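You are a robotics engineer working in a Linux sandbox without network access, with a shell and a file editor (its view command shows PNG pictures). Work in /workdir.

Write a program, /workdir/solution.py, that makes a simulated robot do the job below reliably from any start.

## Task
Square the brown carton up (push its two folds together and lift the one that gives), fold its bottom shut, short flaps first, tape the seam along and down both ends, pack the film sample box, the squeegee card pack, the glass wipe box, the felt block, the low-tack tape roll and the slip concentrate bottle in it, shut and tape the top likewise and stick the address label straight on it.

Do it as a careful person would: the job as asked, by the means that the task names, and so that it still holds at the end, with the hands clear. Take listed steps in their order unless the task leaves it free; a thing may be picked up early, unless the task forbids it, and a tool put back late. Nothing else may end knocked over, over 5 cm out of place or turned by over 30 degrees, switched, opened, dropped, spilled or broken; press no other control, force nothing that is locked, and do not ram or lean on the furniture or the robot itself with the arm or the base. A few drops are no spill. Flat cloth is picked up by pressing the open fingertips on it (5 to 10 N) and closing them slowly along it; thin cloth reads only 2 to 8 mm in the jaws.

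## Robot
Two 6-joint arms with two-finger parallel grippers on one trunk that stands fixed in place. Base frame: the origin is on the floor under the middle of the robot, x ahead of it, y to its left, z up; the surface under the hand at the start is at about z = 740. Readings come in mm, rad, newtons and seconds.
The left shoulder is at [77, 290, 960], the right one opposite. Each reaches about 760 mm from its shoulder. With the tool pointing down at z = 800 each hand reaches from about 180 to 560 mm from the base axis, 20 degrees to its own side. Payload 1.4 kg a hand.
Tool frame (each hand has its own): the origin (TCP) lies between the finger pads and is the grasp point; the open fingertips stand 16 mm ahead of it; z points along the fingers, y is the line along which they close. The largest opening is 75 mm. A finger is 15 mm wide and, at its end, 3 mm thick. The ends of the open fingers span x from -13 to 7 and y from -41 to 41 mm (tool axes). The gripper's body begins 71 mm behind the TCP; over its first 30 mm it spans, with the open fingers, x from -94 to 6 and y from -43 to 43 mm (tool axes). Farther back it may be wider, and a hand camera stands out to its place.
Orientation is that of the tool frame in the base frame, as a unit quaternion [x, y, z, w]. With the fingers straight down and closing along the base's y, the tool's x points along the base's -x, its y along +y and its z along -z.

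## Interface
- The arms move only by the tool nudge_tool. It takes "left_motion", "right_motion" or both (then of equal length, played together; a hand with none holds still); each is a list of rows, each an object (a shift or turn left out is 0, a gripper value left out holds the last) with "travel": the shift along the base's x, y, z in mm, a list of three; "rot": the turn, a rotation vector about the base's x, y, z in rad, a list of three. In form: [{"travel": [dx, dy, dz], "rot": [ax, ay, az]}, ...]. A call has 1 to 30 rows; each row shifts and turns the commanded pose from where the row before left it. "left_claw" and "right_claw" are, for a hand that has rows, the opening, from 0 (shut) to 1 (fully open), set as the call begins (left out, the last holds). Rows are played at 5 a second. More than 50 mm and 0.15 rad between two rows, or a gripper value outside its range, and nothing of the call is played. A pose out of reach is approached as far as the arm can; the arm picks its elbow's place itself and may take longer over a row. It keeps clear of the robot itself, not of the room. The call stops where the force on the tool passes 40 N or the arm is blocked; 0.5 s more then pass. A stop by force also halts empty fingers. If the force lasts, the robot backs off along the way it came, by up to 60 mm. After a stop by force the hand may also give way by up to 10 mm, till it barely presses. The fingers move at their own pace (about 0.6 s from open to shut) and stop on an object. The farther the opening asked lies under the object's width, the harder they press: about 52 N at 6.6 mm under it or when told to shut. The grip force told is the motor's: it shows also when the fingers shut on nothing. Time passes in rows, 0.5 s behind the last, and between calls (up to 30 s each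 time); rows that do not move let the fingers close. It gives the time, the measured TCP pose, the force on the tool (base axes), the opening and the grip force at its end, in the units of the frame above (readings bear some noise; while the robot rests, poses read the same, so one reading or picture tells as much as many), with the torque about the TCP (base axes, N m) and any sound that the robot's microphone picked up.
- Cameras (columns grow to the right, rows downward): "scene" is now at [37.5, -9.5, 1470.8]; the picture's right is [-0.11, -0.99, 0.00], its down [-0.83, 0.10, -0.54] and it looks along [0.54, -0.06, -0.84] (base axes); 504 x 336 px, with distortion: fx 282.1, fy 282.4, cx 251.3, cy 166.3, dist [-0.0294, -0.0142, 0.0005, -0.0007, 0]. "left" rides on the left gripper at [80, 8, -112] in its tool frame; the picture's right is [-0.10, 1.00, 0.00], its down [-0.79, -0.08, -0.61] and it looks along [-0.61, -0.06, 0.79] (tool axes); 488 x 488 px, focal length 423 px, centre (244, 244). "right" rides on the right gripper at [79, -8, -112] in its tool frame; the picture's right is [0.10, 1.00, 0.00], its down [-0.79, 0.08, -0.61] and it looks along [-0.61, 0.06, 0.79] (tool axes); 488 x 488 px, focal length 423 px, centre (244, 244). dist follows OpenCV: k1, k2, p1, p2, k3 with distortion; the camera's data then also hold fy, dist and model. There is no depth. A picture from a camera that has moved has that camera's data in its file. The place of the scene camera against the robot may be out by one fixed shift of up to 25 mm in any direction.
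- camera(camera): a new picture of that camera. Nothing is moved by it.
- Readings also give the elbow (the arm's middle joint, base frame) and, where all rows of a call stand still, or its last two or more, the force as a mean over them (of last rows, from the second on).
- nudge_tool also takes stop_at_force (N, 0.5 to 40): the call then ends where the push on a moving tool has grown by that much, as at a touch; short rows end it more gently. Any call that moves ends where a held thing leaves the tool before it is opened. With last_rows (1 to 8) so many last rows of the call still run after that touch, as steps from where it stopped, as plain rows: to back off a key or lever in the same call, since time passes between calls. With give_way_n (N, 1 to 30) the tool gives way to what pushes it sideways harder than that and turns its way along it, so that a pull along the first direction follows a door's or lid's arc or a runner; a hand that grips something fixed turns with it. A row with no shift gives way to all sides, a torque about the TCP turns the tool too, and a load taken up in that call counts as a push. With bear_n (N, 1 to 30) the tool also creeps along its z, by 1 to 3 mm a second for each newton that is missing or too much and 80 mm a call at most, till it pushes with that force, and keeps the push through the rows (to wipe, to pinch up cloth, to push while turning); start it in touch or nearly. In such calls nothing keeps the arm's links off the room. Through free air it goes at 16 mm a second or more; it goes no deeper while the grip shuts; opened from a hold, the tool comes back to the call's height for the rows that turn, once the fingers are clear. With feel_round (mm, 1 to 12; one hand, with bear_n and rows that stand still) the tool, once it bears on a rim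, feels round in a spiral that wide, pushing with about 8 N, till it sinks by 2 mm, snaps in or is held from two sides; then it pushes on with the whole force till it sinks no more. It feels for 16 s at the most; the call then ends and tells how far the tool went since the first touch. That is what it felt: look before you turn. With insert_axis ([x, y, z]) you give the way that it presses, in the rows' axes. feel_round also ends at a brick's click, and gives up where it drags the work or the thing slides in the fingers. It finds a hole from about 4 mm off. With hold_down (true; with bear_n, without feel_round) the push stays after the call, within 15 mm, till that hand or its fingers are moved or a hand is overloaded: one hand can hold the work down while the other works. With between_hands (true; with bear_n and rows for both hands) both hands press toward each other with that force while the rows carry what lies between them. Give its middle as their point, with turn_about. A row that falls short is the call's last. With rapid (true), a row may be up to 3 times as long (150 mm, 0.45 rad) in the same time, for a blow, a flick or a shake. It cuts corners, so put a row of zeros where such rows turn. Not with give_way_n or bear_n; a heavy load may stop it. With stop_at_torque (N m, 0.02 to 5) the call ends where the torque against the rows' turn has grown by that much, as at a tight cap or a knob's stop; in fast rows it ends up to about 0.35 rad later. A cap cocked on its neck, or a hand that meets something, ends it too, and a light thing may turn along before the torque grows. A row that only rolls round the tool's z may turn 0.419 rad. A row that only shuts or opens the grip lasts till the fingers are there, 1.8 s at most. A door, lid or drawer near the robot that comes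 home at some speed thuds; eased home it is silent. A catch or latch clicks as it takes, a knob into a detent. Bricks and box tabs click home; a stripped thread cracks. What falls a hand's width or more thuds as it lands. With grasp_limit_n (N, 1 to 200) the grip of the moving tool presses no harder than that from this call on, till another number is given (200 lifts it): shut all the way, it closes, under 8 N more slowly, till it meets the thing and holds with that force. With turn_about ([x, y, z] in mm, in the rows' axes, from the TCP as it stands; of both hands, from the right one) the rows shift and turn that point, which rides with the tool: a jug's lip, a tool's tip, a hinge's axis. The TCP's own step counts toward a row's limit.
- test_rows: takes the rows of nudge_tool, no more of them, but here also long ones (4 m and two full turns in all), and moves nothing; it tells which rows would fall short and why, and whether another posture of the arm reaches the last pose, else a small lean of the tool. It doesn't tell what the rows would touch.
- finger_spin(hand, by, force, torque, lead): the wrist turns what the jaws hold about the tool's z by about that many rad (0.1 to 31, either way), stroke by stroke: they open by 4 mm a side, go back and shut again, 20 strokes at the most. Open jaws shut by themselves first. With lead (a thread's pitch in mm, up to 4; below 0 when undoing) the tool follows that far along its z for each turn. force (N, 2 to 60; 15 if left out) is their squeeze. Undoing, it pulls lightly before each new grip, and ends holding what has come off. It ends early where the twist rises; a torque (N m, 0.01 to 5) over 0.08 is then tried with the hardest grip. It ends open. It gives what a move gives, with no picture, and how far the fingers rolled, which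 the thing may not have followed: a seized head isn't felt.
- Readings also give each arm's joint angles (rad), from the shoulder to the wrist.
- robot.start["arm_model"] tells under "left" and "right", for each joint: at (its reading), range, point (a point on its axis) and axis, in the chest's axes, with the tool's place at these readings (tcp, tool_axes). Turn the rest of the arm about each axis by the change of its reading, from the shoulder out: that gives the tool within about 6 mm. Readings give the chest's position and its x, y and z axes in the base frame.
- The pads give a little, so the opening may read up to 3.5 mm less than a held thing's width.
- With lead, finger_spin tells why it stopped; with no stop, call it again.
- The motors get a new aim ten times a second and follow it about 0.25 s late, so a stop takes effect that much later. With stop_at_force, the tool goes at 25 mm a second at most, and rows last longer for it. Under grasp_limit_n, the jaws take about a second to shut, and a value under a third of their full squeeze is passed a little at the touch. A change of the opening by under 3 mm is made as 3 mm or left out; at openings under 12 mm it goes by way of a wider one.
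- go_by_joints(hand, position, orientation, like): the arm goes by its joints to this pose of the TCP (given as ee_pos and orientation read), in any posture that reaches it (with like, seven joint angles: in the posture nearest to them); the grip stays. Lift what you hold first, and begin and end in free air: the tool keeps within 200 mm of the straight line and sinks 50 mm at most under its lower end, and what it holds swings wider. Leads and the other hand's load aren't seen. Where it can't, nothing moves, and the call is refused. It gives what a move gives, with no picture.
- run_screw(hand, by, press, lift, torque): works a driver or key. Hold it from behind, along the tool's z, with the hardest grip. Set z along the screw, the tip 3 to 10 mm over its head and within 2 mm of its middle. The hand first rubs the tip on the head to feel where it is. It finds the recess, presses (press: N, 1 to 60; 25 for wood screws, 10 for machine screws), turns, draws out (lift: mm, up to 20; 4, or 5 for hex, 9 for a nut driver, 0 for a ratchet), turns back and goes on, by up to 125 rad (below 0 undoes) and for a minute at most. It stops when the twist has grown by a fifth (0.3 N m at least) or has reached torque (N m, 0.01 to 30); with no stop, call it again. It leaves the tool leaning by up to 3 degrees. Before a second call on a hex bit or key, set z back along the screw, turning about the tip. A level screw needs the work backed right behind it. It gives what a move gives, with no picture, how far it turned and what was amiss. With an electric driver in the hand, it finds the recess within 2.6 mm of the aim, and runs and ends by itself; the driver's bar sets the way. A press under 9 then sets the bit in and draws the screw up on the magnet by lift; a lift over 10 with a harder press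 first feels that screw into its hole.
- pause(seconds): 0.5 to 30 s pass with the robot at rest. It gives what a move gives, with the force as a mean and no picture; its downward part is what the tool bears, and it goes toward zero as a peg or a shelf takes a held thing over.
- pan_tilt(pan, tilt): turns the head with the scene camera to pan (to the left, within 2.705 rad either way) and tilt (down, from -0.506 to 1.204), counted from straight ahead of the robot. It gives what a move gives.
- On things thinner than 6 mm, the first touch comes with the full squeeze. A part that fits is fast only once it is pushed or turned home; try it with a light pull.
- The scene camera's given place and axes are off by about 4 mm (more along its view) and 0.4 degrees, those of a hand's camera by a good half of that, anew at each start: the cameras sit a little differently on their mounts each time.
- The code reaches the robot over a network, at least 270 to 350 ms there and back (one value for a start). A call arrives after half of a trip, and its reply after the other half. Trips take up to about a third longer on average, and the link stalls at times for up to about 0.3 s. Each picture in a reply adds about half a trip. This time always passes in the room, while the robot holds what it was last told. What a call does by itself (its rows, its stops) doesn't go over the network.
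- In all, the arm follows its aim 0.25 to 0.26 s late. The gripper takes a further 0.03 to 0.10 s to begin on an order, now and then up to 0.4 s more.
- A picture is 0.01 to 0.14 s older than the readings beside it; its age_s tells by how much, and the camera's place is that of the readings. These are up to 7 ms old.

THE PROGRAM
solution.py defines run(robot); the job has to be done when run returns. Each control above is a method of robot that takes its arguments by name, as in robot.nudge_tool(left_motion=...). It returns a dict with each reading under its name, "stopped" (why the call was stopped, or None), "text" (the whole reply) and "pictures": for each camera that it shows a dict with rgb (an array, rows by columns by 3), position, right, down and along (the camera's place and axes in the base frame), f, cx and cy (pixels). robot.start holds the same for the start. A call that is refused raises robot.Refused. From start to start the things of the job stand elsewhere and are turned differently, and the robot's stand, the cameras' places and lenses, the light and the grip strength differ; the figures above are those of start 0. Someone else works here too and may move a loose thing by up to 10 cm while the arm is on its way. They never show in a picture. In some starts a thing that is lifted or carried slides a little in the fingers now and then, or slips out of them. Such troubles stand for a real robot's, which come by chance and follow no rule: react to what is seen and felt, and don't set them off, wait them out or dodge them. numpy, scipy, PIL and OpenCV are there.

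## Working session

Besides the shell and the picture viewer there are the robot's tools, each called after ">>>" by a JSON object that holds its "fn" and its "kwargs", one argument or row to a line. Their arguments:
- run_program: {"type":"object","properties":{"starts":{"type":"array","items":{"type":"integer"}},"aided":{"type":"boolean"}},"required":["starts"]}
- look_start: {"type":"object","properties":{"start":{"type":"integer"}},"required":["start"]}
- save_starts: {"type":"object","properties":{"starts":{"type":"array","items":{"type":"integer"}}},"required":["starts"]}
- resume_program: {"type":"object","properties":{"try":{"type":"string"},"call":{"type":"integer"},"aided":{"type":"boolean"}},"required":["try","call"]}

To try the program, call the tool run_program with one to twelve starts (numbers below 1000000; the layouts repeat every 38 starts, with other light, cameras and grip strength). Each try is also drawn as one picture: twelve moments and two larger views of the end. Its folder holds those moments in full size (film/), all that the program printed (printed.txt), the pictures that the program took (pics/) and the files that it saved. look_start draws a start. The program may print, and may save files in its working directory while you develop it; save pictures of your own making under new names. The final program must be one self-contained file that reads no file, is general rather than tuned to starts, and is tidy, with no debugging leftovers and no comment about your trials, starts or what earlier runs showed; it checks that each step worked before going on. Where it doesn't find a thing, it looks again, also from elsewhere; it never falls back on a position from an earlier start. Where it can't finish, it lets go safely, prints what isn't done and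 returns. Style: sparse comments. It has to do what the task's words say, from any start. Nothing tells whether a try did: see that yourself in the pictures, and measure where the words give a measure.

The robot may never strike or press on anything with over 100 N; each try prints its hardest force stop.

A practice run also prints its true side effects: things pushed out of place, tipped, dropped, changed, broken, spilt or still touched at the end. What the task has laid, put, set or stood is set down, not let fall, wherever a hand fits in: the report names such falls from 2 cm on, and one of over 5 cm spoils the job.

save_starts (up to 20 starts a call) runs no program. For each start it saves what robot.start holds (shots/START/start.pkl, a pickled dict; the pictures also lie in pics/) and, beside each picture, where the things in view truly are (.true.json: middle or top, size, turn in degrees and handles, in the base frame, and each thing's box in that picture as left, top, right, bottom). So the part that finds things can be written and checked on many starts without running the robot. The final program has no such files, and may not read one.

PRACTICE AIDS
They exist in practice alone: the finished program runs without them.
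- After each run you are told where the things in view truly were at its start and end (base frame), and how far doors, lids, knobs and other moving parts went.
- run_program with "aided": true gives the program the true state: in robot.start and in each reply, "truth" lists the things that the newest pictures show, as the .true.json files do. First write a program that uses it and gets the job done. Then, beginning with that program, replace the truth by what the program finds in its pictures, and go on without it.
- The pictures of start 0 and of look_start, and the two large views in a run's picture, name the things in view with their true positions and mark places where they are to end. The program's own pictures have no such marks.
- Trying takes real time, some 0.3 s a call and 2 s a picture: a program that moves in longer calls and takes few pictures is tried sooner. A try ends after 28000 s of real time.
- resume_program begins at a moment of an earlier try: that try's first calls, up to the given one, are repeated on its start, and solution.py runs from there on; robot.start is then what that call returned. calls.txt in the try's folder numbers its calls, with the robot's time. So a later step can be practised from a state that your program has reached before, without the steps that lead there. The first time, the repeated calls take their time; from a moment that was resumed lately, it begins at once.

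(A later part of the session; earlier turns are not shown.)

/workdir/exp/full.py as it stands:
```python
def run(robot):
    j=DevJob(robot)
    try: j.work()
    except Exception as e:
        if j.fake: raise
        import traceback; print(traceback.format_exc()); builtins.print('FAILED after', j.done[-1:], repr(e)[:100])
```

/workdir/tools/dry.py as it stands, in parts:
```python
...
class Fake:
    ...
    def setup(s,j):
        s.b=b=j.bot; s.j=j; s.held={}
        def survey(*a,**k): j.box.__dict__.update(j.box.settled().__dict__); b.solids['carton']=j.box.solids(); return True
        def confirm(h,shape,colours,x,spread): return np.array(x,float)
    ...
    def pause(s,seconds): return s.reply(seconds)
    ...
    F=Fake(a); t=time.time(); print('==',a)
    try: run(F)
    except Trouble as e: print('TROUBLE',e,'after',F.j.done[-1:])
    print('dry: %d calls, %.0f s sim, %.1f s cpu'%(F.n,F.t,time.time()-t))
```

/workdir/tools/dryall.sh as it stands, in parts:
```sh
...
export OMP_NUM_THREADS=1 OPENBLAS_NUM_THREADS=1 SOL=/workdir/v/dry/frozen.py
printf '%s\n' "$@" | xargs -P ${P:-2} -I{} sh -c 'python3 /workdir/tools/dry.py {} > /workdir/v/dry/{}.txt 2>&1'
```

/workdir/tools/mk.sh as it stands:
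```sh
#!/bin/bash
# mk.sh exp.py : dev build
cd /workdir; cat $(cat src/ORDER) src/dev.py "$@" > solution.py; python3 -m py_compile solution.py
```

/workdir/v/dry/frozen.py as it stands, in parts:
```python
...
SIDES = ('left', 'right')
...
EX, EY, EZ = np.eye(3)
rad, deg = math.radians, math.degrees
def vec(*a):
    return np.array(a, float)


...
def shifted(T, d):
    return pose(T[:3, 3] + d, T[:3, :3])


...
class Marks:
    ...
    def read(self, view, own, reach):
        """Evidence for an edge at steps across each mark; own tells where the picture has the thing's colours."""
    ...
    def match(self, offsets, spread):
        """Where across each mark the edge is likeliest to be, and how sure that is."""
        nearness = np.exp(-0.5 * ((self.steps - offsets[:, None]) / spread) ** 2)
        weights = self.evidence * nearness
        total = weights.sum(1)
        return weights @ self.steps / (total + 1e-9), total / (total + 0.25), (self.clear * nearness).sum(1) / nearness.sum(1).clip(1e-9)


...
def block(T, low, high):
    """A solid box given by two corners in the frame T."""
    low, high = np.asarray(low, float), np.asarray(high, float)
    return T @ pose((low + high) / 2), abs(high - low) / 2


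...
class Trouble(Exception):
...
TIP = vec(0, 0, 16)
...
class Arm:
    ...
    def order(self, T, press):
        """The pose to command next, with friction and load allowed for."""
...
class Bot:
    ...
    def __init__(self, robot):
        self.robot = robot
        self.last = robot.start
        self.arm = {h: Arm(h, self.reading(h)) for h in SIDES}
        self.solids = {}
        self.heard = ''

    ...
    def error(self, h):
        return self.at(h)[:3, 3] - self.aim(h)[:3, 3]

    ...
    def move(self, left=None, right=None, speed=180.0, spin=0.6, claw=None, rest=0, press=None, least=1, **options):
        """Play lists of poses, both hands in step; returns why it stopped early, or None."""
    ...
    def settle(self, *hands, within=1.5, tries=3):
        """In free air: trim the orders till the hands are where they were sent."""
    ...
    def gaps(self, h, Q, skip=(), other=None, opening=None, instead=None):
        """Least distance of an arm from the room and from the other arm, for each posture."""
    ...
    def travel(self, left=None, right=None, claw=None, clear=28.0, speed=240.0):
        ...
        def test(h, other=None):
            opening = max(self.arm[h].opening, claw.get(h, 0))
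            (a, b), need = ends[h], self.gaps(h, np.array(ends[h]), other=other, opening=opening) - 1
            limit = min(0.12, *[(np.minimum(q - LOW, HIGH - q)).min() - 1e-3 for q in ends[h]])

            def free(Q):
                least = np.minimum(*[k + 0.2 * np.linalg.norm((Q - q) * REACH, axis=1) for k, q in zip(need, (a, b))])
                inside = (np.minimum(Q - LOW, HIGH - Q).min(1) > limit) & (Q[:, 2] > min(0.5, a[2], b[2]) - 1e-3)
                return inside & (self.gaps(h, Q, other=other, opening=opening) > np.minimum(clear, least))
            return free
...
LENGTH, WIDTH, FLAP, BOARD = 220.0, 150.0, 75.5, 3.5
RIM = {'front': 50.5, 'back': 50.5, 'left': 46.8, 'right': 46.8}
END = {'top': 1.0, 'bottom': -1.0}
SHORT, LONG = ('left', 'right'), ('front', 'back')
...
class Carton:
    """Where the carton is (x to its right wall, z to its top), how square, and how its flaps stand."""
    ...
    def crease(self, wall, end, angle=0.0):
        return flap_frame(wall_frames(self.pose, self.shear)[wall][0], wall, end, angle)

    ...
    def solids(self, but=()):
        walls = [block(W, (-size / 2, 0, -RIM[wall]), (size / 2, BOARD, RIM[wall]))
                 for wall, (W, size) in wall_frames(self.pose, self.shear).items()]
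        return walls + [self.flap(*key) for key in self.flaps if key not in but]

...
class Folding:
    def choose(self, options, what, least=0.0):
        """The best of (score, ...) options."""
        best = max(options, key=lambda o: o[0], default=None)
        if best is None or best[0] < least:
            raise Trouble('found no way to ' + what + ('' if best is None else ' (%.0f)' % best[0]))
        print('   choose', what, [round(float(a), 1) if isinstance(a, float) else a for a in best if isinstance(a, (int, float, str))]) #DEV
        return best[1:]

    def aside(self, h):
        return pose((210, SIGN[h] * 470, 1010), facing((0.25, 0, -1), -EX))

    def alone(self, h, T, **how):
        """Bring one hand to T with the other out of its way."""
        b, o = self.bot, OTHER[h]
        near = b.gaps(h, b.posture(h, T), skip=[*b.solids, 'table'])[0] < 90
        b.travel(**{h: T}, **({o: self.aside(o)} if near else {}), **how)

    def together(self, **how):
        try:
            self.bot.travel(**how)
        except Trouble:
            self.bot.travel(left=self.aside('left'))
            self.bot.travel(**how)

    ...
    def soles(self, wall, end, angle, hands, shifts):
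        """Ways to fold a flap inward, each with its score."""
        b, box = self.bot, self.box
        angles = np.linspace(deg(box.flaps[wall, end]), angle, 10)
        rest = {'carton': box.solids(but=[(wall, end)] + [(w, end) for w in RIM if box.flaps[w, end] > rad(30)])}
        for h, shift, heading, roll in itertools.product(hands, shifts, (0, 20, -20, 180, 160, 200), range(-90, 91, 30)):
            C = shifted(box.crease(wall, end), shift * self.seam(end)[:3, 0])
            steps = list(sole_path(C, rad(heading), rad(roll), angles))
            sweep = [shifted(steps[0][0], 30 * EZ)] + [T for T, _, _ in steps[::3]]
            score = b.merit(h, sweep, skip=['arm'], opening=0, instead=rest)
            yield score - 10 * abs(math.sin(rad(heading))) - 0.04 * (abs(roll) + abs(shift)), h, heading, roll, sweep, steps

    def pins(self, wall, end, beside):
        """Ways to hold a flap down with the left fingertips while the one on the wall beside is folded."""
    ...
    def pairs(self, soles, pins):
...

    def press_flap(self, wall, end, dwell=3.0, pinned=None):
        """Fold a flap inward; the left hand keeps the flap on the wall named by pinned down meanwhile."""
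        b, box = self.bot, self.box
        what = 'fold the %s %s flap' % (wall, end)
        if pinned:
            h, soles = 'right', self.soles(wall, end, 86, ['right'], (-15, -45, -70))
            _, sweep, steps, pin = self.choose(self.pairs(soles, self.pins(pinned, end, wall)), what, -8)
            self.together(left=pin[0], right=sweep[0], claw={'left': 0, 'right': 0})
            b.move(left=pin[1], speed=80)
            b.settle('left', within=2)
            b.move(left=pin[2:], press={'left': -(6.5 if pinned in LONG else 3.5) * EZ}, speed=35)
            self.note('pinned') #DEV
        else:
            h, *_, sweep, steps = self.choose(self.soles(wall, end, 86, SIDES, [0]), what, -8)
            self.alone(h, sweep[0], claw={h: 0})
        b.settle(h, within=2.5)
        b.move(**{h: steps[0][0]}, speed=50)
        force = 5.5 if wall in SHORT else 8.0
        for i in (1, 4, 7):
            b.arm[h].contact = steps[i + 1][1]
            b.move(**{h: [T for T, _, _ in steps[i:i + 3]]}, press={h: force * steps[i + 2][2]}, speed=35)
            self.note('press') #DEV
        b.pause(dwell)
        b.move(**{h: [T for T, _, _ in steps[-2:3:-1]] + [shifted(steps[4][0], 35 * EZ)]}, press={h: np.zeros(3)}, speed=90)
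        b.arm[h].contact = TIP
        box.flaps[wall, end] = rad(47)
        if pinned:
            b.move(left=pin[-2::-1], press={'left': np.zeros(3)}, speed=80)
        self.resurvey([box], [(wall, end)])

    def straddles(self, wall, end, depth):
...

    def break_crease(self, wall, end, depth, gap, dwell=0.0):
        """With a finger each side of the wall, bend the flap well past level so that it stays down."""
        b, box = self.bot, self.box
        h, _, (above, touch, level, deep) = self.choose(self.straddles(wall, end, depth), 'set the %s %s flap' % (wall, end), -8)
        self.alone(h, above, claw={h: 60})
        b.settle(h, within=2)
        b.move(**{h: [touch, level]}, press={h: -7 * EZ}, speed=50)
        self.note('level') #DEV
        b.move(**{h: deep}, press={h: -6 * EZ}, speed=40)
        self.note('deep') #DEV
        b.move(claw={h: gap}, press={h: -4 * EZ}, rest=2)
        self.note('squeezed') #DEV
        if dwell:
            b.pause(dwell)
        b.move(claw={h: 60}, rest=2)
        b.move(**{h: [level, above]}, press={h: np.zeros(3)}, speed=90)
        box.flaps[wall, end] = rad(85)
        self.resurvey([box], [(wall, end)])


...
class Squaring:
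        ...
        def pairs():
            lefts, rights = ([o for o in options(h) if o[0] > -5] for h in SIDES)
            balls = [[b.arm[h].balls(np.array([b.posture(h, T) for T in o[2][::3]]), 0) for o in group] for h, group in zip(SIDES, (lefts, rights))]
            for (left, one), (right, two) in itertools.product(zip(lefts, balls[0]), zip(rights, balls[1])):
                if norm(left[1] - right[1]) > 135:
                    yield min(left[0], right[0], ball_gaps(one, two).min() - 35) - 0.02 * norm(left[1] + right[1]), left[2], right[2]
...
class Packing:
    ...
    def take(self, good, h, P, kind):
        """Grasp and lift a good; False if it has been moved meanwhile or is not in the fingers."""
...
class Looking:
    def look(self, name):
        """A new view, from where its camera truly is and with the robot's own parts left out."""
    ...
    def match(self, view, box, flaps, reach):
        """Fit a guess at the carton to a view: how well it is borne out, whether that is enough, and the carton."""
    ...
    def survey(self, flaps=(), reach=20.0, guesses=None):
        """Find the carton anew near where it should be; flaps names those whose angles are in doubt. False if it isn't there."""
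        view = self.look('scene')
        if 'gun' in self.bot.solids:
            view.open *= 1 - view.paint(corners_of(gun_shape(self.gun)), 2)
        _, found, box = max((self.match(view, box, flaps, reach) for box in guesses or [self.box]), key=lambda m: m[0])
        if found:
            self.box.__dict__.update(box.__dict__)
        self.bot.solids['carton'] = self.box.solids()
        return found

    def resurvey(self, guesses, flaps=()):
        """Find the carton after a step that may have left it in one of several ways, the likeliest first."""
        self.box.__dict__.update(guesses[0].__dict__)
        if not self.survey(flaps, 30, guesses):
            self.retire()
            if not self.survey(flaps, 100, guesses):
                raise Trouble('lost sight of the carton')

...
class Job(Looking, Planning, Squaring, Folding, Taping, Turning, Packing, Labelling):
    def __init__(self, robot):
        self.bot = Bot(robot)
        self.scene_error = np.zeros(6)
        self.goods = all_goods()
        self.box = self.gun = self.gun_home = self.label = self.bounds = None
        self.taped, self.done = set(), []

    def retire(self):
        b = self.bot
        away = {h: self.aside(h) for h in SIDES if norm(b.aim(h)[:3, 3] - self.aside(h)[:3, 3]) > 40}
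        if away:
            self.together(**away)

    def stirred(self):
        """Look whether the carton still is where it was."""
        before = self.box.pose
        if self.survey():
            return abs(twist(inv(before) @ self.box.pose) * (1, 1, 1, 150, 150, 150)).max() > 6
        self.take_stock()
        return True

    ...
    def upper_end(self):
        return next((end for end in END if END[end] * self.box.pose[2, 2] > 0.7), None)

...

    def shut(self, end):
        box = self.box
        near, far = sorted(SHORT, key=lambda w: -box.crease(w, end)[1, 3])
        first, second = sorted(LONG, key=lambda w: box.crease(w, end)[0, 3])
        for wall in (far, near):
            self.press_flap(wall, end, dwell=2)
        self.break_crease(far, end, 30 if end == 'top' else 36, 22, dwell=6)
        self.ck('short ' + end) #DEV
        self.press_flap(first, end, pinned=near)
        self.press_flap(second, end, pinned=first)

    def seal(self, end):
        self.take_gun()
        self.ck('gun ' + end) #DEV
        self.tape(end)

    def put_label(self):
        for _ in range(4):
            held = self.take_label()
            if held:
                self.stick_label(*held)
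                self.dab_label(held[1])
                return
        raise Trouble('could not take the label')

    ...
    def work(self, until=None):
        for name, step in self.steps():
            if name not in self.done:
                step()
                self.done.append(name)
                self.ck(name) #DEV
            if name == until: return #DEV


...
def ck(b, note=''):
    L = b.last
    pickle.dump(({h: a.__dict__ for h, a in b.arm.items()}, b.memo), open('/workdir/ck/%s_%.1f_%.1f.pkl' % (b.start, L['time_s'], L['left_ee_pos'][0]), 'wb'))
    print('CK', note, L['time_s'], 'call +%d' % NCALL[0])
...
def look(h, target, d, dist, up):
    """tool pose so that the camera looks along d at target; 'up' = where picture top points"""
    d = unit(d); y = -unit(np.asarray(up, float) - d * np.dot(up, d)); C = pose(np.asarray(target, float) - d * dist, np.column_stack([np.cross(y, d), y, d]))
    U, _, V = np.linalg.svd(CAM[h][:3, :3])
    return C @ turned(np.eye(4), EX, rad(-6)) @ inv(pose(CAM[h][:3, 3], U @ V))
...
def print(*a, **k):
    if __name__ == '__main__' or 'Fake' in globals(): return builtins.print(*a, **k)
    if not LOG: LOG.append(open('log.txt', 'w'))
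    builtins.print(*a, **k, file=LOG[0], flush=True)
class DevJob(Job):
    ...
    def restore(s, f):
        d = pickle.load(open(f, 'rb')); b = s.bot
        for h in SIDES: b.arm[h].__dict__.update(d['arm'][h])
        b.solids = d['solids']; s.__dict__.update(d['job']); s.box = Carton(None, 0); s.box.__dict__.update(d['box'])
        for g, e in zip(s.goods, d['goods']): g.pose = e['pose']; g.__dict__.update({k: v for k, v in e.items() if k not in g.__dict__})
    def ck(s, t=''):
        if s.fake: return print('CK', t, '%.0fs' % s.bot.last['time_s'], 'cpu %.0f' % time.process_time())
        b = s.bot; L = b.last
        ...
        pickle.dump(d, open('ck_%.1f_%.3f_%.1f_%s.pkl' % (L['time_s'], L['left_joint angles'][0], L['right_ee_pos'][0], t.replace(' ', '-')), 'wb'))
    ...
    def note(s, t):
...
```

```bash
cd /workdir
python3 - <<'E'
import re
def sub(f,a,b,n=1):
    s=open(f).read(); assert a in s,(f,a); open(f,'w').write(s.replace(a,b) if n==0 else s.replace(a,b,n))
open('tools/ed.py','w').write('''def sub(f,a,b):
    f='/workdir/'+f if '/' in f else '/workdir/src/'+f+'.py'
    s=open(f).read(); assert s.count(a)==1,(f,s.count(a),a); open(f,'w').write(s.replace(a,b))
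def redef(f,name,new):
    """replace a def (method or function) by new text"""
    import re
    f='/workdir/src/'+f+'.py'; L=open(f).read().split('\\n')
    k=[i for i,l in enumerate(L) if re.match(r'\\s*def %s\\('%name,l) and len(l)-len(l.lstrip())<=4]; assert len(k)==1,(name,k); k=k[0]; ind=len(L[k])-len(L[k].lstrip())
    e=k+1
    while e<len(L) and (not L[e].strip() or len(L[e])-len(L[e].lstrip())>ind): e+=1
    while not L[e-1].strip(): e-=1
    new=new.strip('\\n').split('\\n') if new.strip() else []
    if not new and e<len(L) and not L[e].strip(): e+=1
    open(f,'w').write('\\n'.join(L[:k]+new+L[e:]))
''')
exec(open('tools/ed.py').read())
redef('fold','choose','''
    def choose(self, options, what, least=0.0):
        """The best of (score, ...) options; one that was tried before yields to others that are nearly as good."""
        def name(option):
            return (what, *[a for a in option[1:] if isinstance(a, (int, str))])
        options = list(options)
        best = max((o for o in options if o[0] >= least), key=lambda o: o[0] - 4 * self.tried[name(o)], default=None)
        if best is None:
            print('   best', max([o[0] for o in options], default=None)) #DEV
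            raise Trouble('found no way to ' + what)
        self.tried[name(best)] += 1
        print('   choose', what, [round(float(a), 1) if isinstance(a, float) else a for a in best if isinstance(a, (int, float, str))]) #DEV
        return best[1:]
''')
sub('job',"self.taped, self.done = set(), []","self.taped, self.done, self.tried = set(), [], collections.Counter()")
sub('job',"                self.done.append(name)\n","                self.done.append(name)\n                self.tried.clear()\n")
sub('bot',"        self.solids = {}\n","        self.solids, self.shroud = {}, []\n")
sub('bot',"""            opening = max(self.arm[h].opening, claw.get(h, 0))
            (a, b), need = ends[h], self.gaps(h, np.array(ends[h]), other=other, opening=opening) - 1""","""            how = dict(other=other, opening=max(self.arm[h].opening, claw.get(h, 0)), instead={'shroud': self.shroud})
            (a, b), need = ends[h], self.gaps(h, np.array(ends[h]), **how) - 1""")
sub('bot',"self.gaps(h, Q, other=other, opening=opening) > np.minimum","self.gaps(h, Q, **how) > np.minimum")
sub('sight',"""            self.box.__dict__.update(box.__dict__)
        self.bot.solids['carton'] = self.box.solids()
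        return found
""","""            self.box.__dict__.update(box.__dict__)
        self.mind_carton()
        return found

    def mind_carton(self):
        """Have the arms keep off the carton, and on their ways also off all the room that its loose flaps may take."""
        box, end = self.box, self.upper_end()
        self.bot.solids['carton'] = box.solids()
        corner = vec(LENGTH / 2, WIDTH / 2, 0)
        self.bot.shroud = [block(box.pose, -corner, corner + END[end] * (RIM['front'] + FLAP) * EZ)] if end and end not in self.taped else []

    def inspect(self, end):
        \"\"\"With the arms out of the way, find the carton and how its upper flaps stand.\"\"\"
        self.retire()
        self.resurvey([self.box], [(wall, end) for wall in RIM])
""")
redef('fold','press_flap','''
    def press_flap(self, wall, end, dwell, pinned=None):
        """Fold a flap inward; the left hand keeps the flap on the wall named by pinned down meanwhile."""
        b, box = self.bot, self.box
        what = 'fold the %s %s flap' % (wall, end)
        if pinned:
            h, soles = 'right', self.soles(wall, end, 86, ['right'], (-15, -45, -70))
            _, sweep, steps, pin = self.choose(self.pairs(soles, self.pins(pinned, end, wall)), what, -8)
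            self.together(left=pin[0], right=sweep[0], claw={'left': 0, 'right': 0})
        else:
            h, *_, sweep, steps = self.choose(self.soles(wall, end, 86, SIDES, [0]), what, -8)
            self.alone(h, sweep[0], claw={h: 0})
        if self.stirred():
            return
        if pinned:
            b.move(left=pin[1], speed=80)
            b.settle('left', within=2)
            b.move(left=pin[2:], press={'left': -(6.5 if pinned in LONG else 3.5) * EZ}, speed=35)
            self.note('pinned') #DEV
        b.settle(h, within=2.5)
        b.move(**{h: steps[0][0]}, speed=50)
        force = 5.5 if wall in SHORT else 8.0
        for i in (2, 4, 6, 9):
            b.arm[h].contact = steps[i - 1][1]
            stop = b.move(**{h: [T for T, _, _ in steps[i - 1 - i // 9:i + 1]]}, press={h: force * steps[i][2]}, speed=35)
            self.note('press') #DEV
            if stop or b.error(h)[2] > 22:
                break
        else:
            b.pause(dwell)
            box.flaps[wall, end] = rad(50)
        b.move(**{h: [T for T, _, _ in steps[i - 1:2:-1]] + [shifted(steps[2][0], 15 * EZ), sweep[0]]}, press={h: np.zeros(3)}, speed=90)
        b.arm[h].contact = TIP
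        if pinned:
            b.move(left=pin[-2::-1], press={'left': np.zeros(3)}, speed=80)
''')
redef('fold','break_crease','''
    def break_crease(self, wall, end, depth, gap, dwell):
        """With a finger each side of the wall, bend the flap well past level so that it stays down."""
        b, box = self.bot, self.box
        h, _, (above, touch, level, deep) = self.choose(self.straddles(wall, end, depth), 'set the %s %s flap' % (wall, end), -8)
        self.alone(h, above, claw={h: 60})
        if self.stirred():
            return
        b.settle(h, within=2)
        b.move(**{h: [touch, level]}, press={h: -7 * EZ}, speed=50)
        self.note('level') #DEV
        if b.error(h)[2] < 15:
            b.move(**{h: deep}, press={h: -6 * EZ}, speed=40)
            self.note('deep') #DEV
            b.move(**{h: shifted(deep, 8 * box.crease(wall, end)[:3, 1])}, claw={h: gap}, press={h: -4 * EZ}, least=2, rest=2)
            self.note('squeezed') #DEV
            b.pause(dwell)
            b.move(**{h: deep}, claw={h: 60}, least=2, rest=1)
            box.flaps[wall, end] = rad(87)
        b.move(**{h: [level, above]}, press={h: np.zeros(3)}, speed=90)
''')
sub('fold',"""        rest = {'carton': box.solids(but=[(wall, end)] + [(w, end) for w in RIM if box.flaps[w, end] > rad(30)])}
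        for h, shift""","""        rest = {'carton': box.solids(but=[(wall, end)] + [(w, end) for w in RIM if box.flaps[w, end] > rad(30 if wall in LONG else 70)])}
        for h, shift""")
redef('job','shut','''
    def shut(self, end):
        """Fold the short flaps, then the long ones, so far that they stay in that order."""
        box = self.box
        near, far = sorted(SHORT, key=lambda w: -box.crease(w, end)[1, 3])
        first, second = sorted(LONG, key=lambda w: box.crease(w, end)[0, 3])
        for _ in range(14):
            self.inspect(end)
            self.ck('shut ' + end) #DEV
            angle = {wall: deg(box.flaps[wall, end]) for wall in RIM}
            if angle[first] < 35 and angle[far] < 35:
                self.press_flap(far, end, 2)
            elif angle[first] < 35 and angle[far] < 78:
                self.break_crease(far, end, 30 if end == 'top' else 36, 22, 15)
            elif angle[first] < 35 and angle[near] < 35:
                self.press_flap(near, end, 5)
            elif angle[first] < 35:
                self.press_flap(first, end, 12, pinned=near)
            elif angle[second] < 35:
                self.press_flap(second, end, 12, pinned=first)
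            else:
                return
        raise Trouble('the %s flaps do not stay folded' % end)
''')
sub('dev',"b.solids = d['solids']; s.__dict__.update(d['job']); s.box = Carton(None, 0); s.box.__dict__.update(d['box'])","b.solids = d['solids']; s.__dict__.update(d['job']); s.box = Carton(None, 0); s.box.__dict__.update(d['box']); s.mind_carton()")
sub('tools/dry.py',"b.solids['carton']=j.box.solids(); return True","j.mind_carton(); return True")
E
tools/mk.sh exp/full.py; grep TROUBLE v/dry/*.txt; ls v/dry; timeout 500 python3 tools/dry.py runs/061_start15/ck_240*  | cut -c1-150
```

```text
v/dry/1.txt:TROUBLE found no way to take the label (-92) after ['put the tape gun back']
v/dry/16.txt:TROUBLE found no way to reach the glass wipe box after ['turn it over']
v/dry/5.txt:TROUBLE found no way to reach the glass wipe box (-1) after ['turn it over']
v/dry/6.txt:TROUBLE found no way to reach the felt block after ['film sample box']
v/dry/7.txt:TROUBLE no free way for the left arm after ['squeegee card pack']
0.txt
1.txt
10.txt
11.txt
12.txt
13.txt
14.txt
16.txt
2.txt
3.txt
4.txt
5.txt
6.txt
7.txt
8.txt
9.txt
frozen.py
== runs/061_start15/ck_240.6_0.557_208.0_stand-it-bottom-up.pkl
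   choose fold the right bottom flap [-0.8, 'right', 200, 30]
   choose fold the left bottom flap [0.4, 'right', 20, 30]
   choose set the right bottom flap [-1.3, 'right', -35]
CK short bottom 51s cpu 3
   choose fold the front bottom flap [7.3, "(5, ['right', -20, 90], 21, (32, -20, 45, -90), 23)"]
   choose fold the back bottom flap [0.2, "(-2, ['right', 160, 90], 24, (85, 0, 45, -90), 25)"]
CK fold the bottom 98s cpu 5
   choose turn the tape gun [18.9, 35, -50, -30]
CK gun bottom 130s cpu 6
CK held 144s cpu 7
   choose hold the carton [23.9, 0, 120, 55, 120]
CK side 192s cpu 8
CK down 203s cpu 8
CK tape the bottom 237s cpu 9
   choose lay the carton down [9.8]
   choose stand the carton up [17.1, 'left', 25, 30, 0]
CK turn it over 280s cpu 16
CK glass wipe box 308s cpu 17
CK low-tack tape roll 337s cpu 18
CK squeegee card pack 364s cpu 19
CK film sample box 393s cpu 21
CK felt block 417s cpu 22
   choose put the slip concentrate bottle down [25.0]
CK slip concentrate bottle 462s cpu 24
   choose move the carton [28.1]
CK move it to be taped 482s cpu 27
   choose fold the right top flap [2.3, 'right', 180, 30]
   choose fold the left top flap [1.3, 'right', 0, 0]
   choose set the right top flap [4.6, 'right', -20]
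CK short top 539s cpu 29
   choose fold the back top flap [6.9, "(5, ['right', -20, 90], 17, (20, -20, 45, -90), 43)"]
   choose fold the front top flap [1.4, "(-1, ['right', 200, -90], 24, (85, 0, 45, -90), 29)"]
CK fold the top 591s cpu 32
CK gun top 602s cpu 32
CK held 616s cpu 32
   choose hold the carton [23.9, 0, 120, 55, 120]
CK side 664s cpu 33
CK down 675s cpu 33
CK tape the top 709s cpu 34
CK put the tape gun back 731s cpu 35
   choose take the label [10.9, 20, 90]
   choose press the label on [24.0, 'right', 0, 10]
CK address label 802s cpu 36
CK clear the hands 806s cpu 36
dry: 347 calls, 806 s sim, 35.6 s cpu  File "<stdin>", line 44
    ""","""            self.box.__dict__.update(box.__dict__)
        ^^^^^^^^^^^^^^^^^^^^^^^^^^^^^^^^^^^^^^^^^^^^^^^^^^^^^
SyntaxError: invalid syntax. Perhaps you forgot a comma?
```

```bash
cd /workdir; cat > tools/ed.py <<'E'
import re
def sub(f,a,b):
    f='/workdir/'+f if '/' in f else '/workdir/src/'+f+'.py'
    s=open(f).read(); assert s.count(a)==1,(f,s.count(a),a); open(f,'w').write(s.replace(a,b))
def redef(f,name,new):
    """replace a def (method or function) by new text"""
    f='/workdir/src/'+f+'.py'; L=open(f).read().split('\n')
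    k=[i for i,l in enumerate(L) if re.match(r'\s*def %s\('%name,l) and len(l)-len(l.lstrip())<=4]; assert len(k)==1,(name,k); k=k[0]; ind=len(L[k])-len(L[k].lstrip())
    e=k+1
    while e<len(L) and (not L[e].strip() or len(L[e])-len(L[e].lstrip())>ind): e+=1
    while not L[e-1].strip(): e-=1
    new=new.strip('\n').split('\n') if new.strip() else []
    if not new and e<len(L) and not L[e].strip(): e+=1
    open(f,'w').write('\n'.join(L[:k]+new+L[e:]))
E
cat > tools/e <<'E'
#!/bin/bash
cd /workdir; (cat tools/ed.py; cat) | python3 - && tools/mk.sh ${1:-exp/full.py}
E
chmod +x tools/e; git init -q . 2>/dev/null; printf 'runs\nshots\nv\nck\npics\nstart0\n__pycache__\n' > .gitignore; git add -A >/dev/null; git -c user.name=a -c user.email=a@b commit -qm base
tools/e <<'E'
redef('fold','choose','''
    def choose(self, options, what, least=0.0):
        """The best of (score, ...) options; one that was tried before yields to others that are nearly as good."""
        def name(option):
            return (what, *[a for a in option[1:] if isinstance(a, (int, str))])
        options = list(options)
        best = max((o for o in options if o[0] >= least), key=lambda o: o[0] - 4 * self.tried[name(o)], default=None)
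        if best is None:
            print('   best', max([o[0] for o in options], default=None)) #DEV
            raise Trouble('found no way to ' + what)
        self.tried[name(best)] += 1
        print('   choose', what, [round(float(a), 1) if isinstance(a, float) else a for a in best if isinstance(a, (int, float, str))]) #DEV
        return best[1:]
''')
sub('job',"self.taped, self.done = set(), []","self.taped, self.done, self.tried = set(), [], collections.Counter()")
sub('job',"                self.done.append(name)\n","                self.done.append(name)\n                self.tried.clear()\n")
sub('bot',"        self.solids = {}\n","        self.solids, self.shroud = {}, []\n")
sub('bot','''            opening = max(self.arm[h].opening, claw.get(h, 0))
            (a, b), need = ends[h], self.gaps(h, np.array(ends[h]), other=other, opening=opening) - 1''','''            how = dict(other=other, opening=max(self.arm[h].opening, claw.get(h, 0)), instead={'shroud': self.shroud})
            (a, b), need = ends[h], self.gaps(h, np.array(ends[h]), **how) - 1''')
sub('bot',"self.gaps(h, Q, other=other, opening=opening) > np.minimum","self.gaps(h, Q, **how) > np.minimum")
sub('sight','''        self.bot.solids['carton'] = self.box.solids()
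        return found
''','''        self.mind_carton()
        return found

    def mind_carton(self):
        """Have the arms keep off the carton, and on their ways also off all the room that its loose flaps may take."""
        box, end = self.box, self.upper_end()
        self.bot.solids['carton'] = box.solids()
        corner = vec(LENGTH / 2, WIDTH / 2, 0)
        self.bot.shroud = [block(box.pose, -corner, corner + END[end] * (RIM['front'] + FLAP) * EZ)] if end and end not in self.taped else []

    def inspect(self, end):
        """With the arms out of the way, find the carton and how its upper flaps stand."""
        self.retire()
        self.resurvey([self.box], [(wall, end) for wall in RIM])
''')
redef('fold','press_flap','''
    def press_flap(self, wall, end, dwell, pinned=None):
        """Fold a flap inward; the left hand keeps the flap on the wall named by pinned down meanwhile."""
        b, box = self.bot, self.box
        what = 'fold the %s %s flap' % (wall, end)
        if pinned:
            h, soles = 'right', self.soles(wall, end, 86, ['right'], (-15, -45, -70))
            _, sweep, steps, pin = self.choose(self.pairs(soles, self.pins(pinned, end, wall)), what, -8)
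            self.together(left=pin[0], right=sweep[0], claw={'left': 0, 'right': 0})
        else:
            h, *_, sweep, steps = self.choose(self.soles(wall, end, 86, SIDES, [0]), what, -8)
            self.alone(h, sweep[0], claw={h: 0})
        if self.stirred():
            return
        if pinned:
            b.move(left=pin[1], speed=80)
            b.settle('left', within=2)
            b.move(left=pin[2:], press={'left': -(6.5 if pinned in LONG else 3.5) * EZ}, speed=35)
            self.note('pinned') #DEV
        b.settle(h, within=2.5)
        b.move(**{h: steps[0][0]}, speed=50)
        force = 5.5 if wall in SHORT else 8.0
        for i in (2, 4, 6, 9):
            b.arm[h].contact = steps[i - 1][1]
            stop = b.move(**{h: [T for T, _, _ in steps[i - 1 - i // 9:i + 1]]}, press={h: force * steps[i][2]}, speed=35)
            self.note('press') #DEV
            if stop or b.error(h)[2] > 22:
                break
        else:
            b.pause(dwell)
            box.flaps[wall, end] = rad(50)
        b.move(**{h: [T for T, _, _ in steps[i - 1:2:-1]] + [shifted(steps[2][0], 15 * EZ), sweep[0]]}, press={h: np.zeros(3)}, speed=90)
        b.arm[h].contact = TIP
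        if pinned:
            b.move(left=pin[-2::-1], press={'left': np.zeros(3)}, speed=80)
''')
redef('fold','break_crease','''
    def break_crease(self, wall, end, depth, gap, dwell):
        """With a finger each side of the wall, bend the flap well past level so that it stays down."""
        b, box = self.bot, self.box
        h, _, (above, touch, level, deep) = self.choose(self.straddles(wall, end, depth), 'set the %s %s flap' % (wall, end), -8)
        self.alone(h, above, claw={h: 60})
        if self.stirred():
            return
        b.settle(h, within=2)
        b.move(**{h: [touch, level]}, press={h: -7 * EZ}, speed=50)
        self.note('level') #DEV
        if b.error(h)[2] < 15:
            b.move(**{h: deep}, press={h: -6 * EZ}, speed=40)
            self.note('deep') #DEV
            b.move(**{h: shifted(deep, 8 * box.crease(wall, end)[:3, 1])}, claw={h: gap}, press={h: -4 * EZ}, least=2, rest=2)
            self.note('squeezed') #DEV
            b.pause(dwell)
            b.move(**{h: deep}, claw={h: 60}, least=2, rest=1)
            box.flaps[wall, end] = rad(87)
        b.move(**{h: [level, above]}, press={h: np.zeros(3)}, speed=90)
''')
sub('fold','''for w in RIM if box.flaps[w, end] > rad(30)])}''','''for w in RIM if box.flaps[w, end] > rad(30 if wall in LONG else 70)])}''')
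redef('job','shut','''
    def shut(self, end):
        """Fold the short flaps, then the long ones, so far that they stay in that order."""
        box = self.box
        near, far = sorted(SHORT, key=lambda w: -box.crease(w, end)[1, 3])
        first, second = sorted(LONG, key=lambda w: box.crease(w, end)[0, 3])
        for _ in range(14):
            self.inspect(end)
            self.ck('shut ' + end) #DEV
            angle = {wall: deg(box.flaps[wall, end]) for wall in RIM}
            if angle[first] < 35 and angle[far] < 35:
                self.press_flap(far, end, 2)
            elif angle[first] < 35 and angle[far] < 78:
                self.break_crease(far, end, 30 if end == 'top' else 36, 22, 15)
            elif angle[first] < 35 and angle[near] < 35:
                self.press_flap(near, end, 5)
            elif angle[first] < 35:
                self.press_flap(first, end, 12, pinned=near)
            elif angle[second] < 35:
                self.press_flap(second, end, 12, pinned=first)
            else:
                return
        raise Trouble('the %s flaps do not stay folded' % end)
''')
sub('dev',"s.box.__dict__.update(d['box'])","s.box.__dict__.update(d['box']); s.mind_carton()")
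sub('tools/dry.py',"b.solids['carton']=j.box.solids(); return True","j.mind_carton(); return True")
sub('tools/dry.py',"    try: run(F)\n","    try: F.until=os.environ.get('U'); run(F)\n")
E
cat > exp/full.py <<'E'
UNTIL=None
def run(robot):
    j=DevJob(robot)
    try: j.work(getattr(robot,'until',None) if j.fake else UNTIL)
    except Exception as e:
        if j.fake: raise
        import traceback; print(traceback.format_exc()[-700:]); builtins.print('FAILED after', j.done[-1:], repr(e)[:100])
E
tools/mk.sh exp/full.py; U='fold the bottom' timeout 500 python3 tools/dry.py runs/061_start15/ck_240*  | cut -c1-150
```

```text
== runs/061_start15/ck_240.6_0.557_208.0_stand-it-bottom-up.pkl
CK shut bottom 4s cpu 1
   choose fold the right bottom flap [-0.8, 'right', 200, 30]
CK shut bottom 27s cpu 1
   choose set the right bottom flap [-1.3, 'right', -35]
CK shut bottom 60s cpu 2
   choose fold the left bottom flap [0.4, 'right', 20, 30]
CK shut bottom 88s cpu 3
   choose fold the front bottom flap [7.3, "(5, ['right', -20, 90], 21, (32, -20, 45, -90), 23)"]
CK shut bottom 128s cpu 5
   choose fold the back bottom flap [0.2, "(-2, ['right', 160, 90], 24, (85, 0, 45, -90), 25)"]
CK shut bottom 169s cpu 7
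CK fold the bottom 169s cpu 7
dry: 52 calls, 169 s sim, 6.6 s cpubash: git: command not found
bash: git: command not found
```

```bash
cd /workdir; rm -f .gitignore; mkdir -p bak; cp -r src bak/src_ctx9a
```

```text
(no output)
```

>>> {"fn": "resume_program", "kwargs": {
  "try": "061_start15",
  "call": 120,
  "aided": true
}}

```text
start 15: the program ran to its end; ended at 555 s after 136 calls; force stops 0; side effects: kit gun is still touched; picture: runs/062_start15/film.png
truly, at the start (base frame, mm): brown carton middle [445.0, 35.0, 742.0], turned -90.0 degrees; film sample box middle [599.0, 401.0, 758.0], turned -113.0 degrees; brown carton inside top [400.0, 35.0, 818.0], turned -90.0 degrees; squeegee card pack middle [481.0, 327.0, 749.0], turned 11.0 degrees; glass wipe box middle [629.0, 127.0, 754.0], turned 49.0 degrees; felt block middle [365.0, 252.0, 752.0], turned 155.0 degrees; low-tack tape roll middle [314.0, 398.0, 749.0], turned 112.0 degrees; slip concentrate bottle middle [697.0, 279.0, 775.0], turned -142.0 degrees; brown carton left bottom flap middle [360.0, 70.0, 748.0], turned to 0.0 degrees (shut 90.0, open 0.0); brown carton back bottom flap middle [356.0, -115.0, 751.0], turned to 0.0 degrees (shut 90.0, open 0.0); brown carton front bottom flap middle [356.0, 35.0, 742.0], turned to 0.0 degrees (shut 90.0, open 0.0); brown carton left wall middle [445.0, 70.0, 748.0], turned to 2.0 degrees (shut 90.0, open 0.0); brown carton back wall middle [445.0, -115.0, 751.0], turned to 178.0 degrees (shut 90.0, open 0.0); brown carton left top flap middle [530.0, 70.0, 748.0], turned to 0.0 degrees (shut 90.0, open 0.0); brown carton front top flap middle [534.0, 35.0, 742.0], turned to 0.0 degrees (shut 90.0, open 0.0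); brown carton back top flap middle [534.0, -115.0, 751.0], turned to 0.0 degrees (shut 90.0, open 0.0)
truly, at the end (base frame, mm): brown carton middle [333.0, 46.0, 865.0], turned -84.0 degrees; film sample box middle [599.0, 401.0, 758.0], turned -113.0 degrees; brown carton inside top [409.0, 54.0, 910.0], turned -84.0 degrees; squeegee card pack middle [481.0, 327.0, 749.0], turned 11.0 degrees; glass wipe box middle [418.0, 465.0, 754.0], turned 25.0 degrees; felt block middle [365.0, 252.0, 752.0], turned 155.0 degrees; low-tack tape roll middle [314.0, 398.0, 749.0], turned 112.0 degrees; slip concentrate bottle middle [697.0, 279.0, 775.0], turned -142.0 degrees; address label middle [630.0, -285.0, 815.0], turned -90.0 degrees; red tape gun middle [389.0, 190.0, 1075.0], turned -87.0 degrees; brown carton left bottom flap middle [402.0, 131.0, 912.0], turned to 90.0 degrees (shut 90.0, open 0.0); brown carton back bottom flap middle [488.0, 68.0, 955.0], turned to -5.8 degrees (shut 90.0, open 0.0); brown carton left wall middle [397.0, 168.0, 866.0], turned to 92.1 degrees (shut 90.0, open 0.0); brown carton front bottom flap middle [370.0, 50.0, 916.0], turned to 90.3 degrees (shut 90.0, open 0.0); brown carton back wall middle [485.0, 68.0, 866.0], turned to 87.9 degrees (shut 90.0, open 0.0); brown carton right bottom flap middle [415.0, -17.0, 908.0], turned to 96.7 degrees (shut 90.0, open 0.0)
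truly, parts that move: brown carton left bottom flap turns from 90 (shut) to 0 (open) degrees: 0 at the start, 0 to 98.4 on the way, 90 at the end; brown carton back bottom flap turns from 90 (shut) to 0 (open) degrees: 0 at the start, -16.5 to 0 on the way, -5.8 at the end; brown carton front bottom flap turns from 90 (shut) to 0 (open) degrees: 0 at the start, -0.5 to 90.5 on the way, 90.3 at the end; brown carton left wall turns from 90 (shut) to 0 (open) degrees: 2 at the start, 2 to 135 on the way, 92.1 at the end; brown carton back wall turns from 90 (shut) to 0 (open) degrees: 178 at the start, 45 to 178 on the way, 87.9 at the end; brown carton left top flap turns from 90 (shut) to 0 (open) degrees: 0 at the start, 0 to 2.7 on the way, 0.2 at the end; brown carton front top flap turns from 90 (shut) to 0 (open) degrees: 0 at the start, -2.2 to 15.8 on the way, 15.8 at the end; brown carton back top flap turns from 90 (shut) to 0 (open) degrees: 0 at the start, -0.4 to 3.8 on the way, -0.4 at the end
FAILED after ['fold the bottom'] Trouble('found no way to hold the carton')
```

```bash
cd /workdir; cut -c1-175 runs/062_start15/log.txt | head -70; python3 tools/vv.py 62 1 3 5 7 9 11
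```

```text
resume /workdir/runs/061_start15/ck_240.6_0.557_208.0_stand-it-bottom-up.pkl
survey v1 246s 0.88 0.97 100 at 460,23,866 y-47 sh82 | err [ 0 -1  0] r[0 0 1] sh0 Fb72/? Bb-5/?
CK shut bottom 246s call +2 cpu 3
   choose fold the back bottom flap [-1.4, "(-2, ['right', 160, 90], 7, (85, 0, 55, 90), 24)"]
survey v2 255s 0.89 0.97 49 at 461,23,866 y-47 sh83 | err [ 1 -1  0] r[0 0 1] sh1 Fb65/0 Bb-6/-5
   pinned 263s box 418,69,887 yaw-66 z0.09,-0.21,-0.97 sh89 Bb-6 Lb93 | l e2,1,-6 F1,-4,10 r e-1,1,-1 F2,1,2 
   press 266s box 410,64,884 yaw-71 z0.07,-0.18,-0.98 sh92 Lb92 | l e1,-1,-5 F0,-4,10 r e3,3,33 F-1,0,14 
survey v3 277s 0.94 0.98 109 at 399,89,866 y-64 sh89 | err [0 1 0] r[0 0 0] sh0 Bb-5/-4 Lb6/53
CK shut bottom 277s call +15 cpu 7
   choose fold the right bottom flap [0.4, 'right', -20, -30]
survey v4 283s 0.92 0.98 99 at 399,87,866 y-64 sh88 | err [1 0 0] r[0 0 0] sh-1 Bb-5/-4 Lb3/53
   press 291s box 406,90,866 yaw-65 sh87 Bb-4 Lb53 Rb9 | l e-1,0,0 F0,0,1 r e-1,-3,2 F-1,-3,4 
   press 293s box 406,91,866 yaw-65 sh87 Bb-4 Lb53 Rb25 | l e-1,0,0 F0,0,1 r e2,-6,6 F-1,-4,7 
   press 294s box 406,91,866 yaw-65 sh87 Bb-4 Lb53 Rb50 | l e-1,0,0 F0,0,1 r e-1,0,5 F0,0,5 
   press 297s box 404,82,866 yaw-65 sh88 Bb-4 Lb53 Rb90 | l e-1,0,0 F0,0,1 r e-3,-4,-8 F-1,-1,4 
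survey v5 307s 0.95 0.98 101 at 401,67,866 y-64 sh87 | err [0 0 0] r[0 0 0] sh-0 Bb-5/? Lb51/53 Rb48/?
CK shut bottom 307s call +29 cpu 9
   choose set the right bottom flap [1.5, 'right', -20]
survey v6 314s 0.94 0.99 82 at 401,67,866 y-64 sh87 | err [ 0 -1  0] r[0 0 0] sh-0 Bb-6/-4 Lb51/53 Rb47/50
   level 318s box 408,68,866 yaw-65 sh88 Bb-4 Lb53 Rb116 | l e-2,0,1 F0,0,2 r e-5,-2,-18 F1,0,3 
   deep 320s box 407,65,866 yaw-65 sh86 Bb-4 Lb53 Rb133 Ft2 | l e-2,0,1 F0,0,2 r e-11,-5,-5 F-1,-1,7 
   >> [321.8] stopped in row 4 (right hand): the held thing left the tool; the commanded pose is now the measured one
   squeezed 323s box 403,68,872 yaw-63 z-0.01,0.05,-1.00 sh94 Bb-4 Lb53 Rb159 | l e-1,0,1 F0,0,2 r e-12,-5,-4 F-1,0,4 
survey v7 347s 0.91 0.98 94 at 402,59,866 y-62 sh87 | err [-1  0  0] r[0 0 0] sh-1 Bb-5/? Lb52/53 Rb85/?
CK shut bottom 347s call +41 cpu 12
   choose fold the front bottom flap [7.0, "(6, ['right', -20, 90], 8, (20, 20, 55, 90), 11)"]
survey v8 356s 0.88 0.97 42 at 401,59,866 y-62 sh87 | err [-2  0  0] r[0 0 0] sh-0 Bb-7/-4 Lb52/53 Rb81/97
   pinned 364s box 411,59,866 yaw-62 sh88 Bb-4 Lb96 Rb97 | l e2,2,-4 F4,-4,1 r e2,-3,-3 F2,0,0 
   press 370s box 414,62,866 yaw-61 sh87 Bb-4 Fb13 Lb96 Rb97 Bt3 | l e4,3,-4 F5,-5,0 r e-3,1,-3 F-2,0,8 
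   press 372s box 415,62,866 yaw-61 sh87 Bb-4 Fb32 Lb96 Rb97 Bt3 | l e4,3,-4 F5,-5,0 r e-2,2,0 F0,1,9 
   press 374s box 412,60,866 yaw-61 sh87 Bb-4 Fb57 Lb96 Rb97 | l e3,2,-4 F5,-5,0 r e0,3,-6 F3,2,7 
   press 376s box 410,58,866 yaw-60 sh87 Bb-4 Fb90 Lb97 Rb97 | l e3,2,-5 F6,-6,-1 r e-4,1,-11 F1,1,6 
survey v9 400s 0.90 0.98 99 at 392,52,866 y-65 sh92 | err [ 0 -1  0] r[0 0 0] sh-0 Fb56/? Bb-5/? Lb2/85 Rb95/?
CK shut bottom 400s call +61 cpu 17
   choose fold the back bottom flap [-1.1, "(-1, ['right', 160, 90], 3, (85, 20, 55, 90), 2)"]
survey v10 409s 0.87 0.99 50 at 393,53,866 y-65 sh91 | err [ 1 -1  0] r[0 0 0] sh-1 Fb49/51 Bb-1/-4 Lb4/85 Rb95/97
   pinned 417s box 438,72,866 yaw-77 sh92 Bb-4 Fb51 Lb85 Rb96 Ft-2 | l e0,-1,0 F2,-5,5 r e-1,0,0 F1,1,0 
   press 420s box 436,71,866 yaw-78 sh92 Bb-6 Fb51 Lb85 Rb96 | l e0,-2,0 F2,-5,5 r e-7,-6,-39 F3,0,2 
   press 422s box 434,70,866 yaw-77 sh92 Bb-6 Fb63 Lb86 Rb96 | l e-2,-2,0 F2,-5,6 r e-2,-4,-32 F3,1,3 
   press 424s box 431,67,866 yaw-80 sh92 Bb-6 Fb72 Lb87 Rb96 | l e-3,-3,0 F1,-5,6 r e2,-4,-24 F5,1,4 
   press 426s box 423,58,866 yaw-85 sh92 Bb-6 Fb83 Lb88 Rb96 | l e-5,-3,0 F0,-4,6 r e5,-8,-2 F4,-1,6 
survey v11 449s 0.77 0.99 79 at 418,58,866 y-83 sh91 | err [-1  0  0] r[0 0 1] sh-0 Fb61/51 Bb46/? Lb12/86 Rb97/?
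CK shut bottom 449s call +78 cpu 21
CK fold the bottom 449s call +78 cpu 21
   confirm v12 0.86 0.96 [ 477. -390.  769.]
   gun gripped w21.8 461s box 427,58,866 yaw-84 sh91 Fb51 Lb86 Rb96 | l e2,-2,-1 F0,0,0 r e-1,-1,-1 F0,-1,-1 
   choose turn the tape gun [18.9, 35, -50, -30]
   confirm v13 0.85 0.94 [ 435. -432.  769.]
   gun gripped w21.8 488s box 427,58,866 yaw-84 sh91 Lb86 | l e2,-2,-1 F0,0,0 r e-1,0,-2 F0,-1,-1 
CK gun bottom 489s call +101 cpu 22
survey v14 506s 0.55 0.87 38 at 395,55,866 y-85 sh91 | err [-5 -2  0] r[ 0  2 -1] sh-0 Fb92/83 Bb84/-5 Lb93/89 Rb90/96
CK held 506s call +110 cpu 24
  roll (-125.5, -58.0) [-129.    1.  -57.] F [-0. -1. -0.] box 404,57,864 yaw-84 
  roll (-125.5, -58.0) [-124.    0.  -58.] F [-7.  2.  2.] box 403,58,864 yaw-84 
  roll (-125.5, -25) [-125.    2.  -28.] F [-6.  1.  1.] box 403,58,864 yaw-84 
  roll (-125.5, -9) [-124.    1.  -10.] F [-5.  2.  2.] box 403,58,864 yaw-84 
  roll (-125.5, -9) [-128.   -3.   -8.] F [-1.  0.  1.] box 403,58,864 yaw-84 
  roll (-106, 14) [-105.    1.   18.] F [-0. -0.  1.] box 403,58,864 yaw-84 
  roll (-106, 12) [-105.   -1.   19.] F [-0.  0.  7.] box 403,58,864 yaw-84 
  roll (-50, 12) [-52.   2.  15.] F [-1. -2.  7.] box 400,57,866 yaw-84 
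  roll (8, 12) [ 2. -3. 14.] F [-1. -3.  9.] box 400,57,866 yaw-84 
  roll (60, 12) [55.  1. 13.] F [-1. -1.  8.] box 405,56,865 yaw-84 
  !! margin right -0.18 [1.31, 1.18, 0.24, 0.12, 2.81, -0.53]
  roll (104, 12) [100.   0.  12.] F [ 1. -1.  9.] box 408,57,865 yaw-84 
survey v15 555s 0.65 0.97 47 at 484,63,866 y-89 sh95 | err [83  6  1] r[ 0  1 -6] sh3 Fb109/90 Bb92/-5 Lb93/90 Rb89/96
   best -117.59949813504895
 if j.fake else UNTIL)
         ~~~~~~^^^^^^^^^^^^^^^^^^^^^^^^^^^^^^^^^^^^^^^^^^^^^^^^^^
  File "solution.py", line 2523, in work
    step()
```

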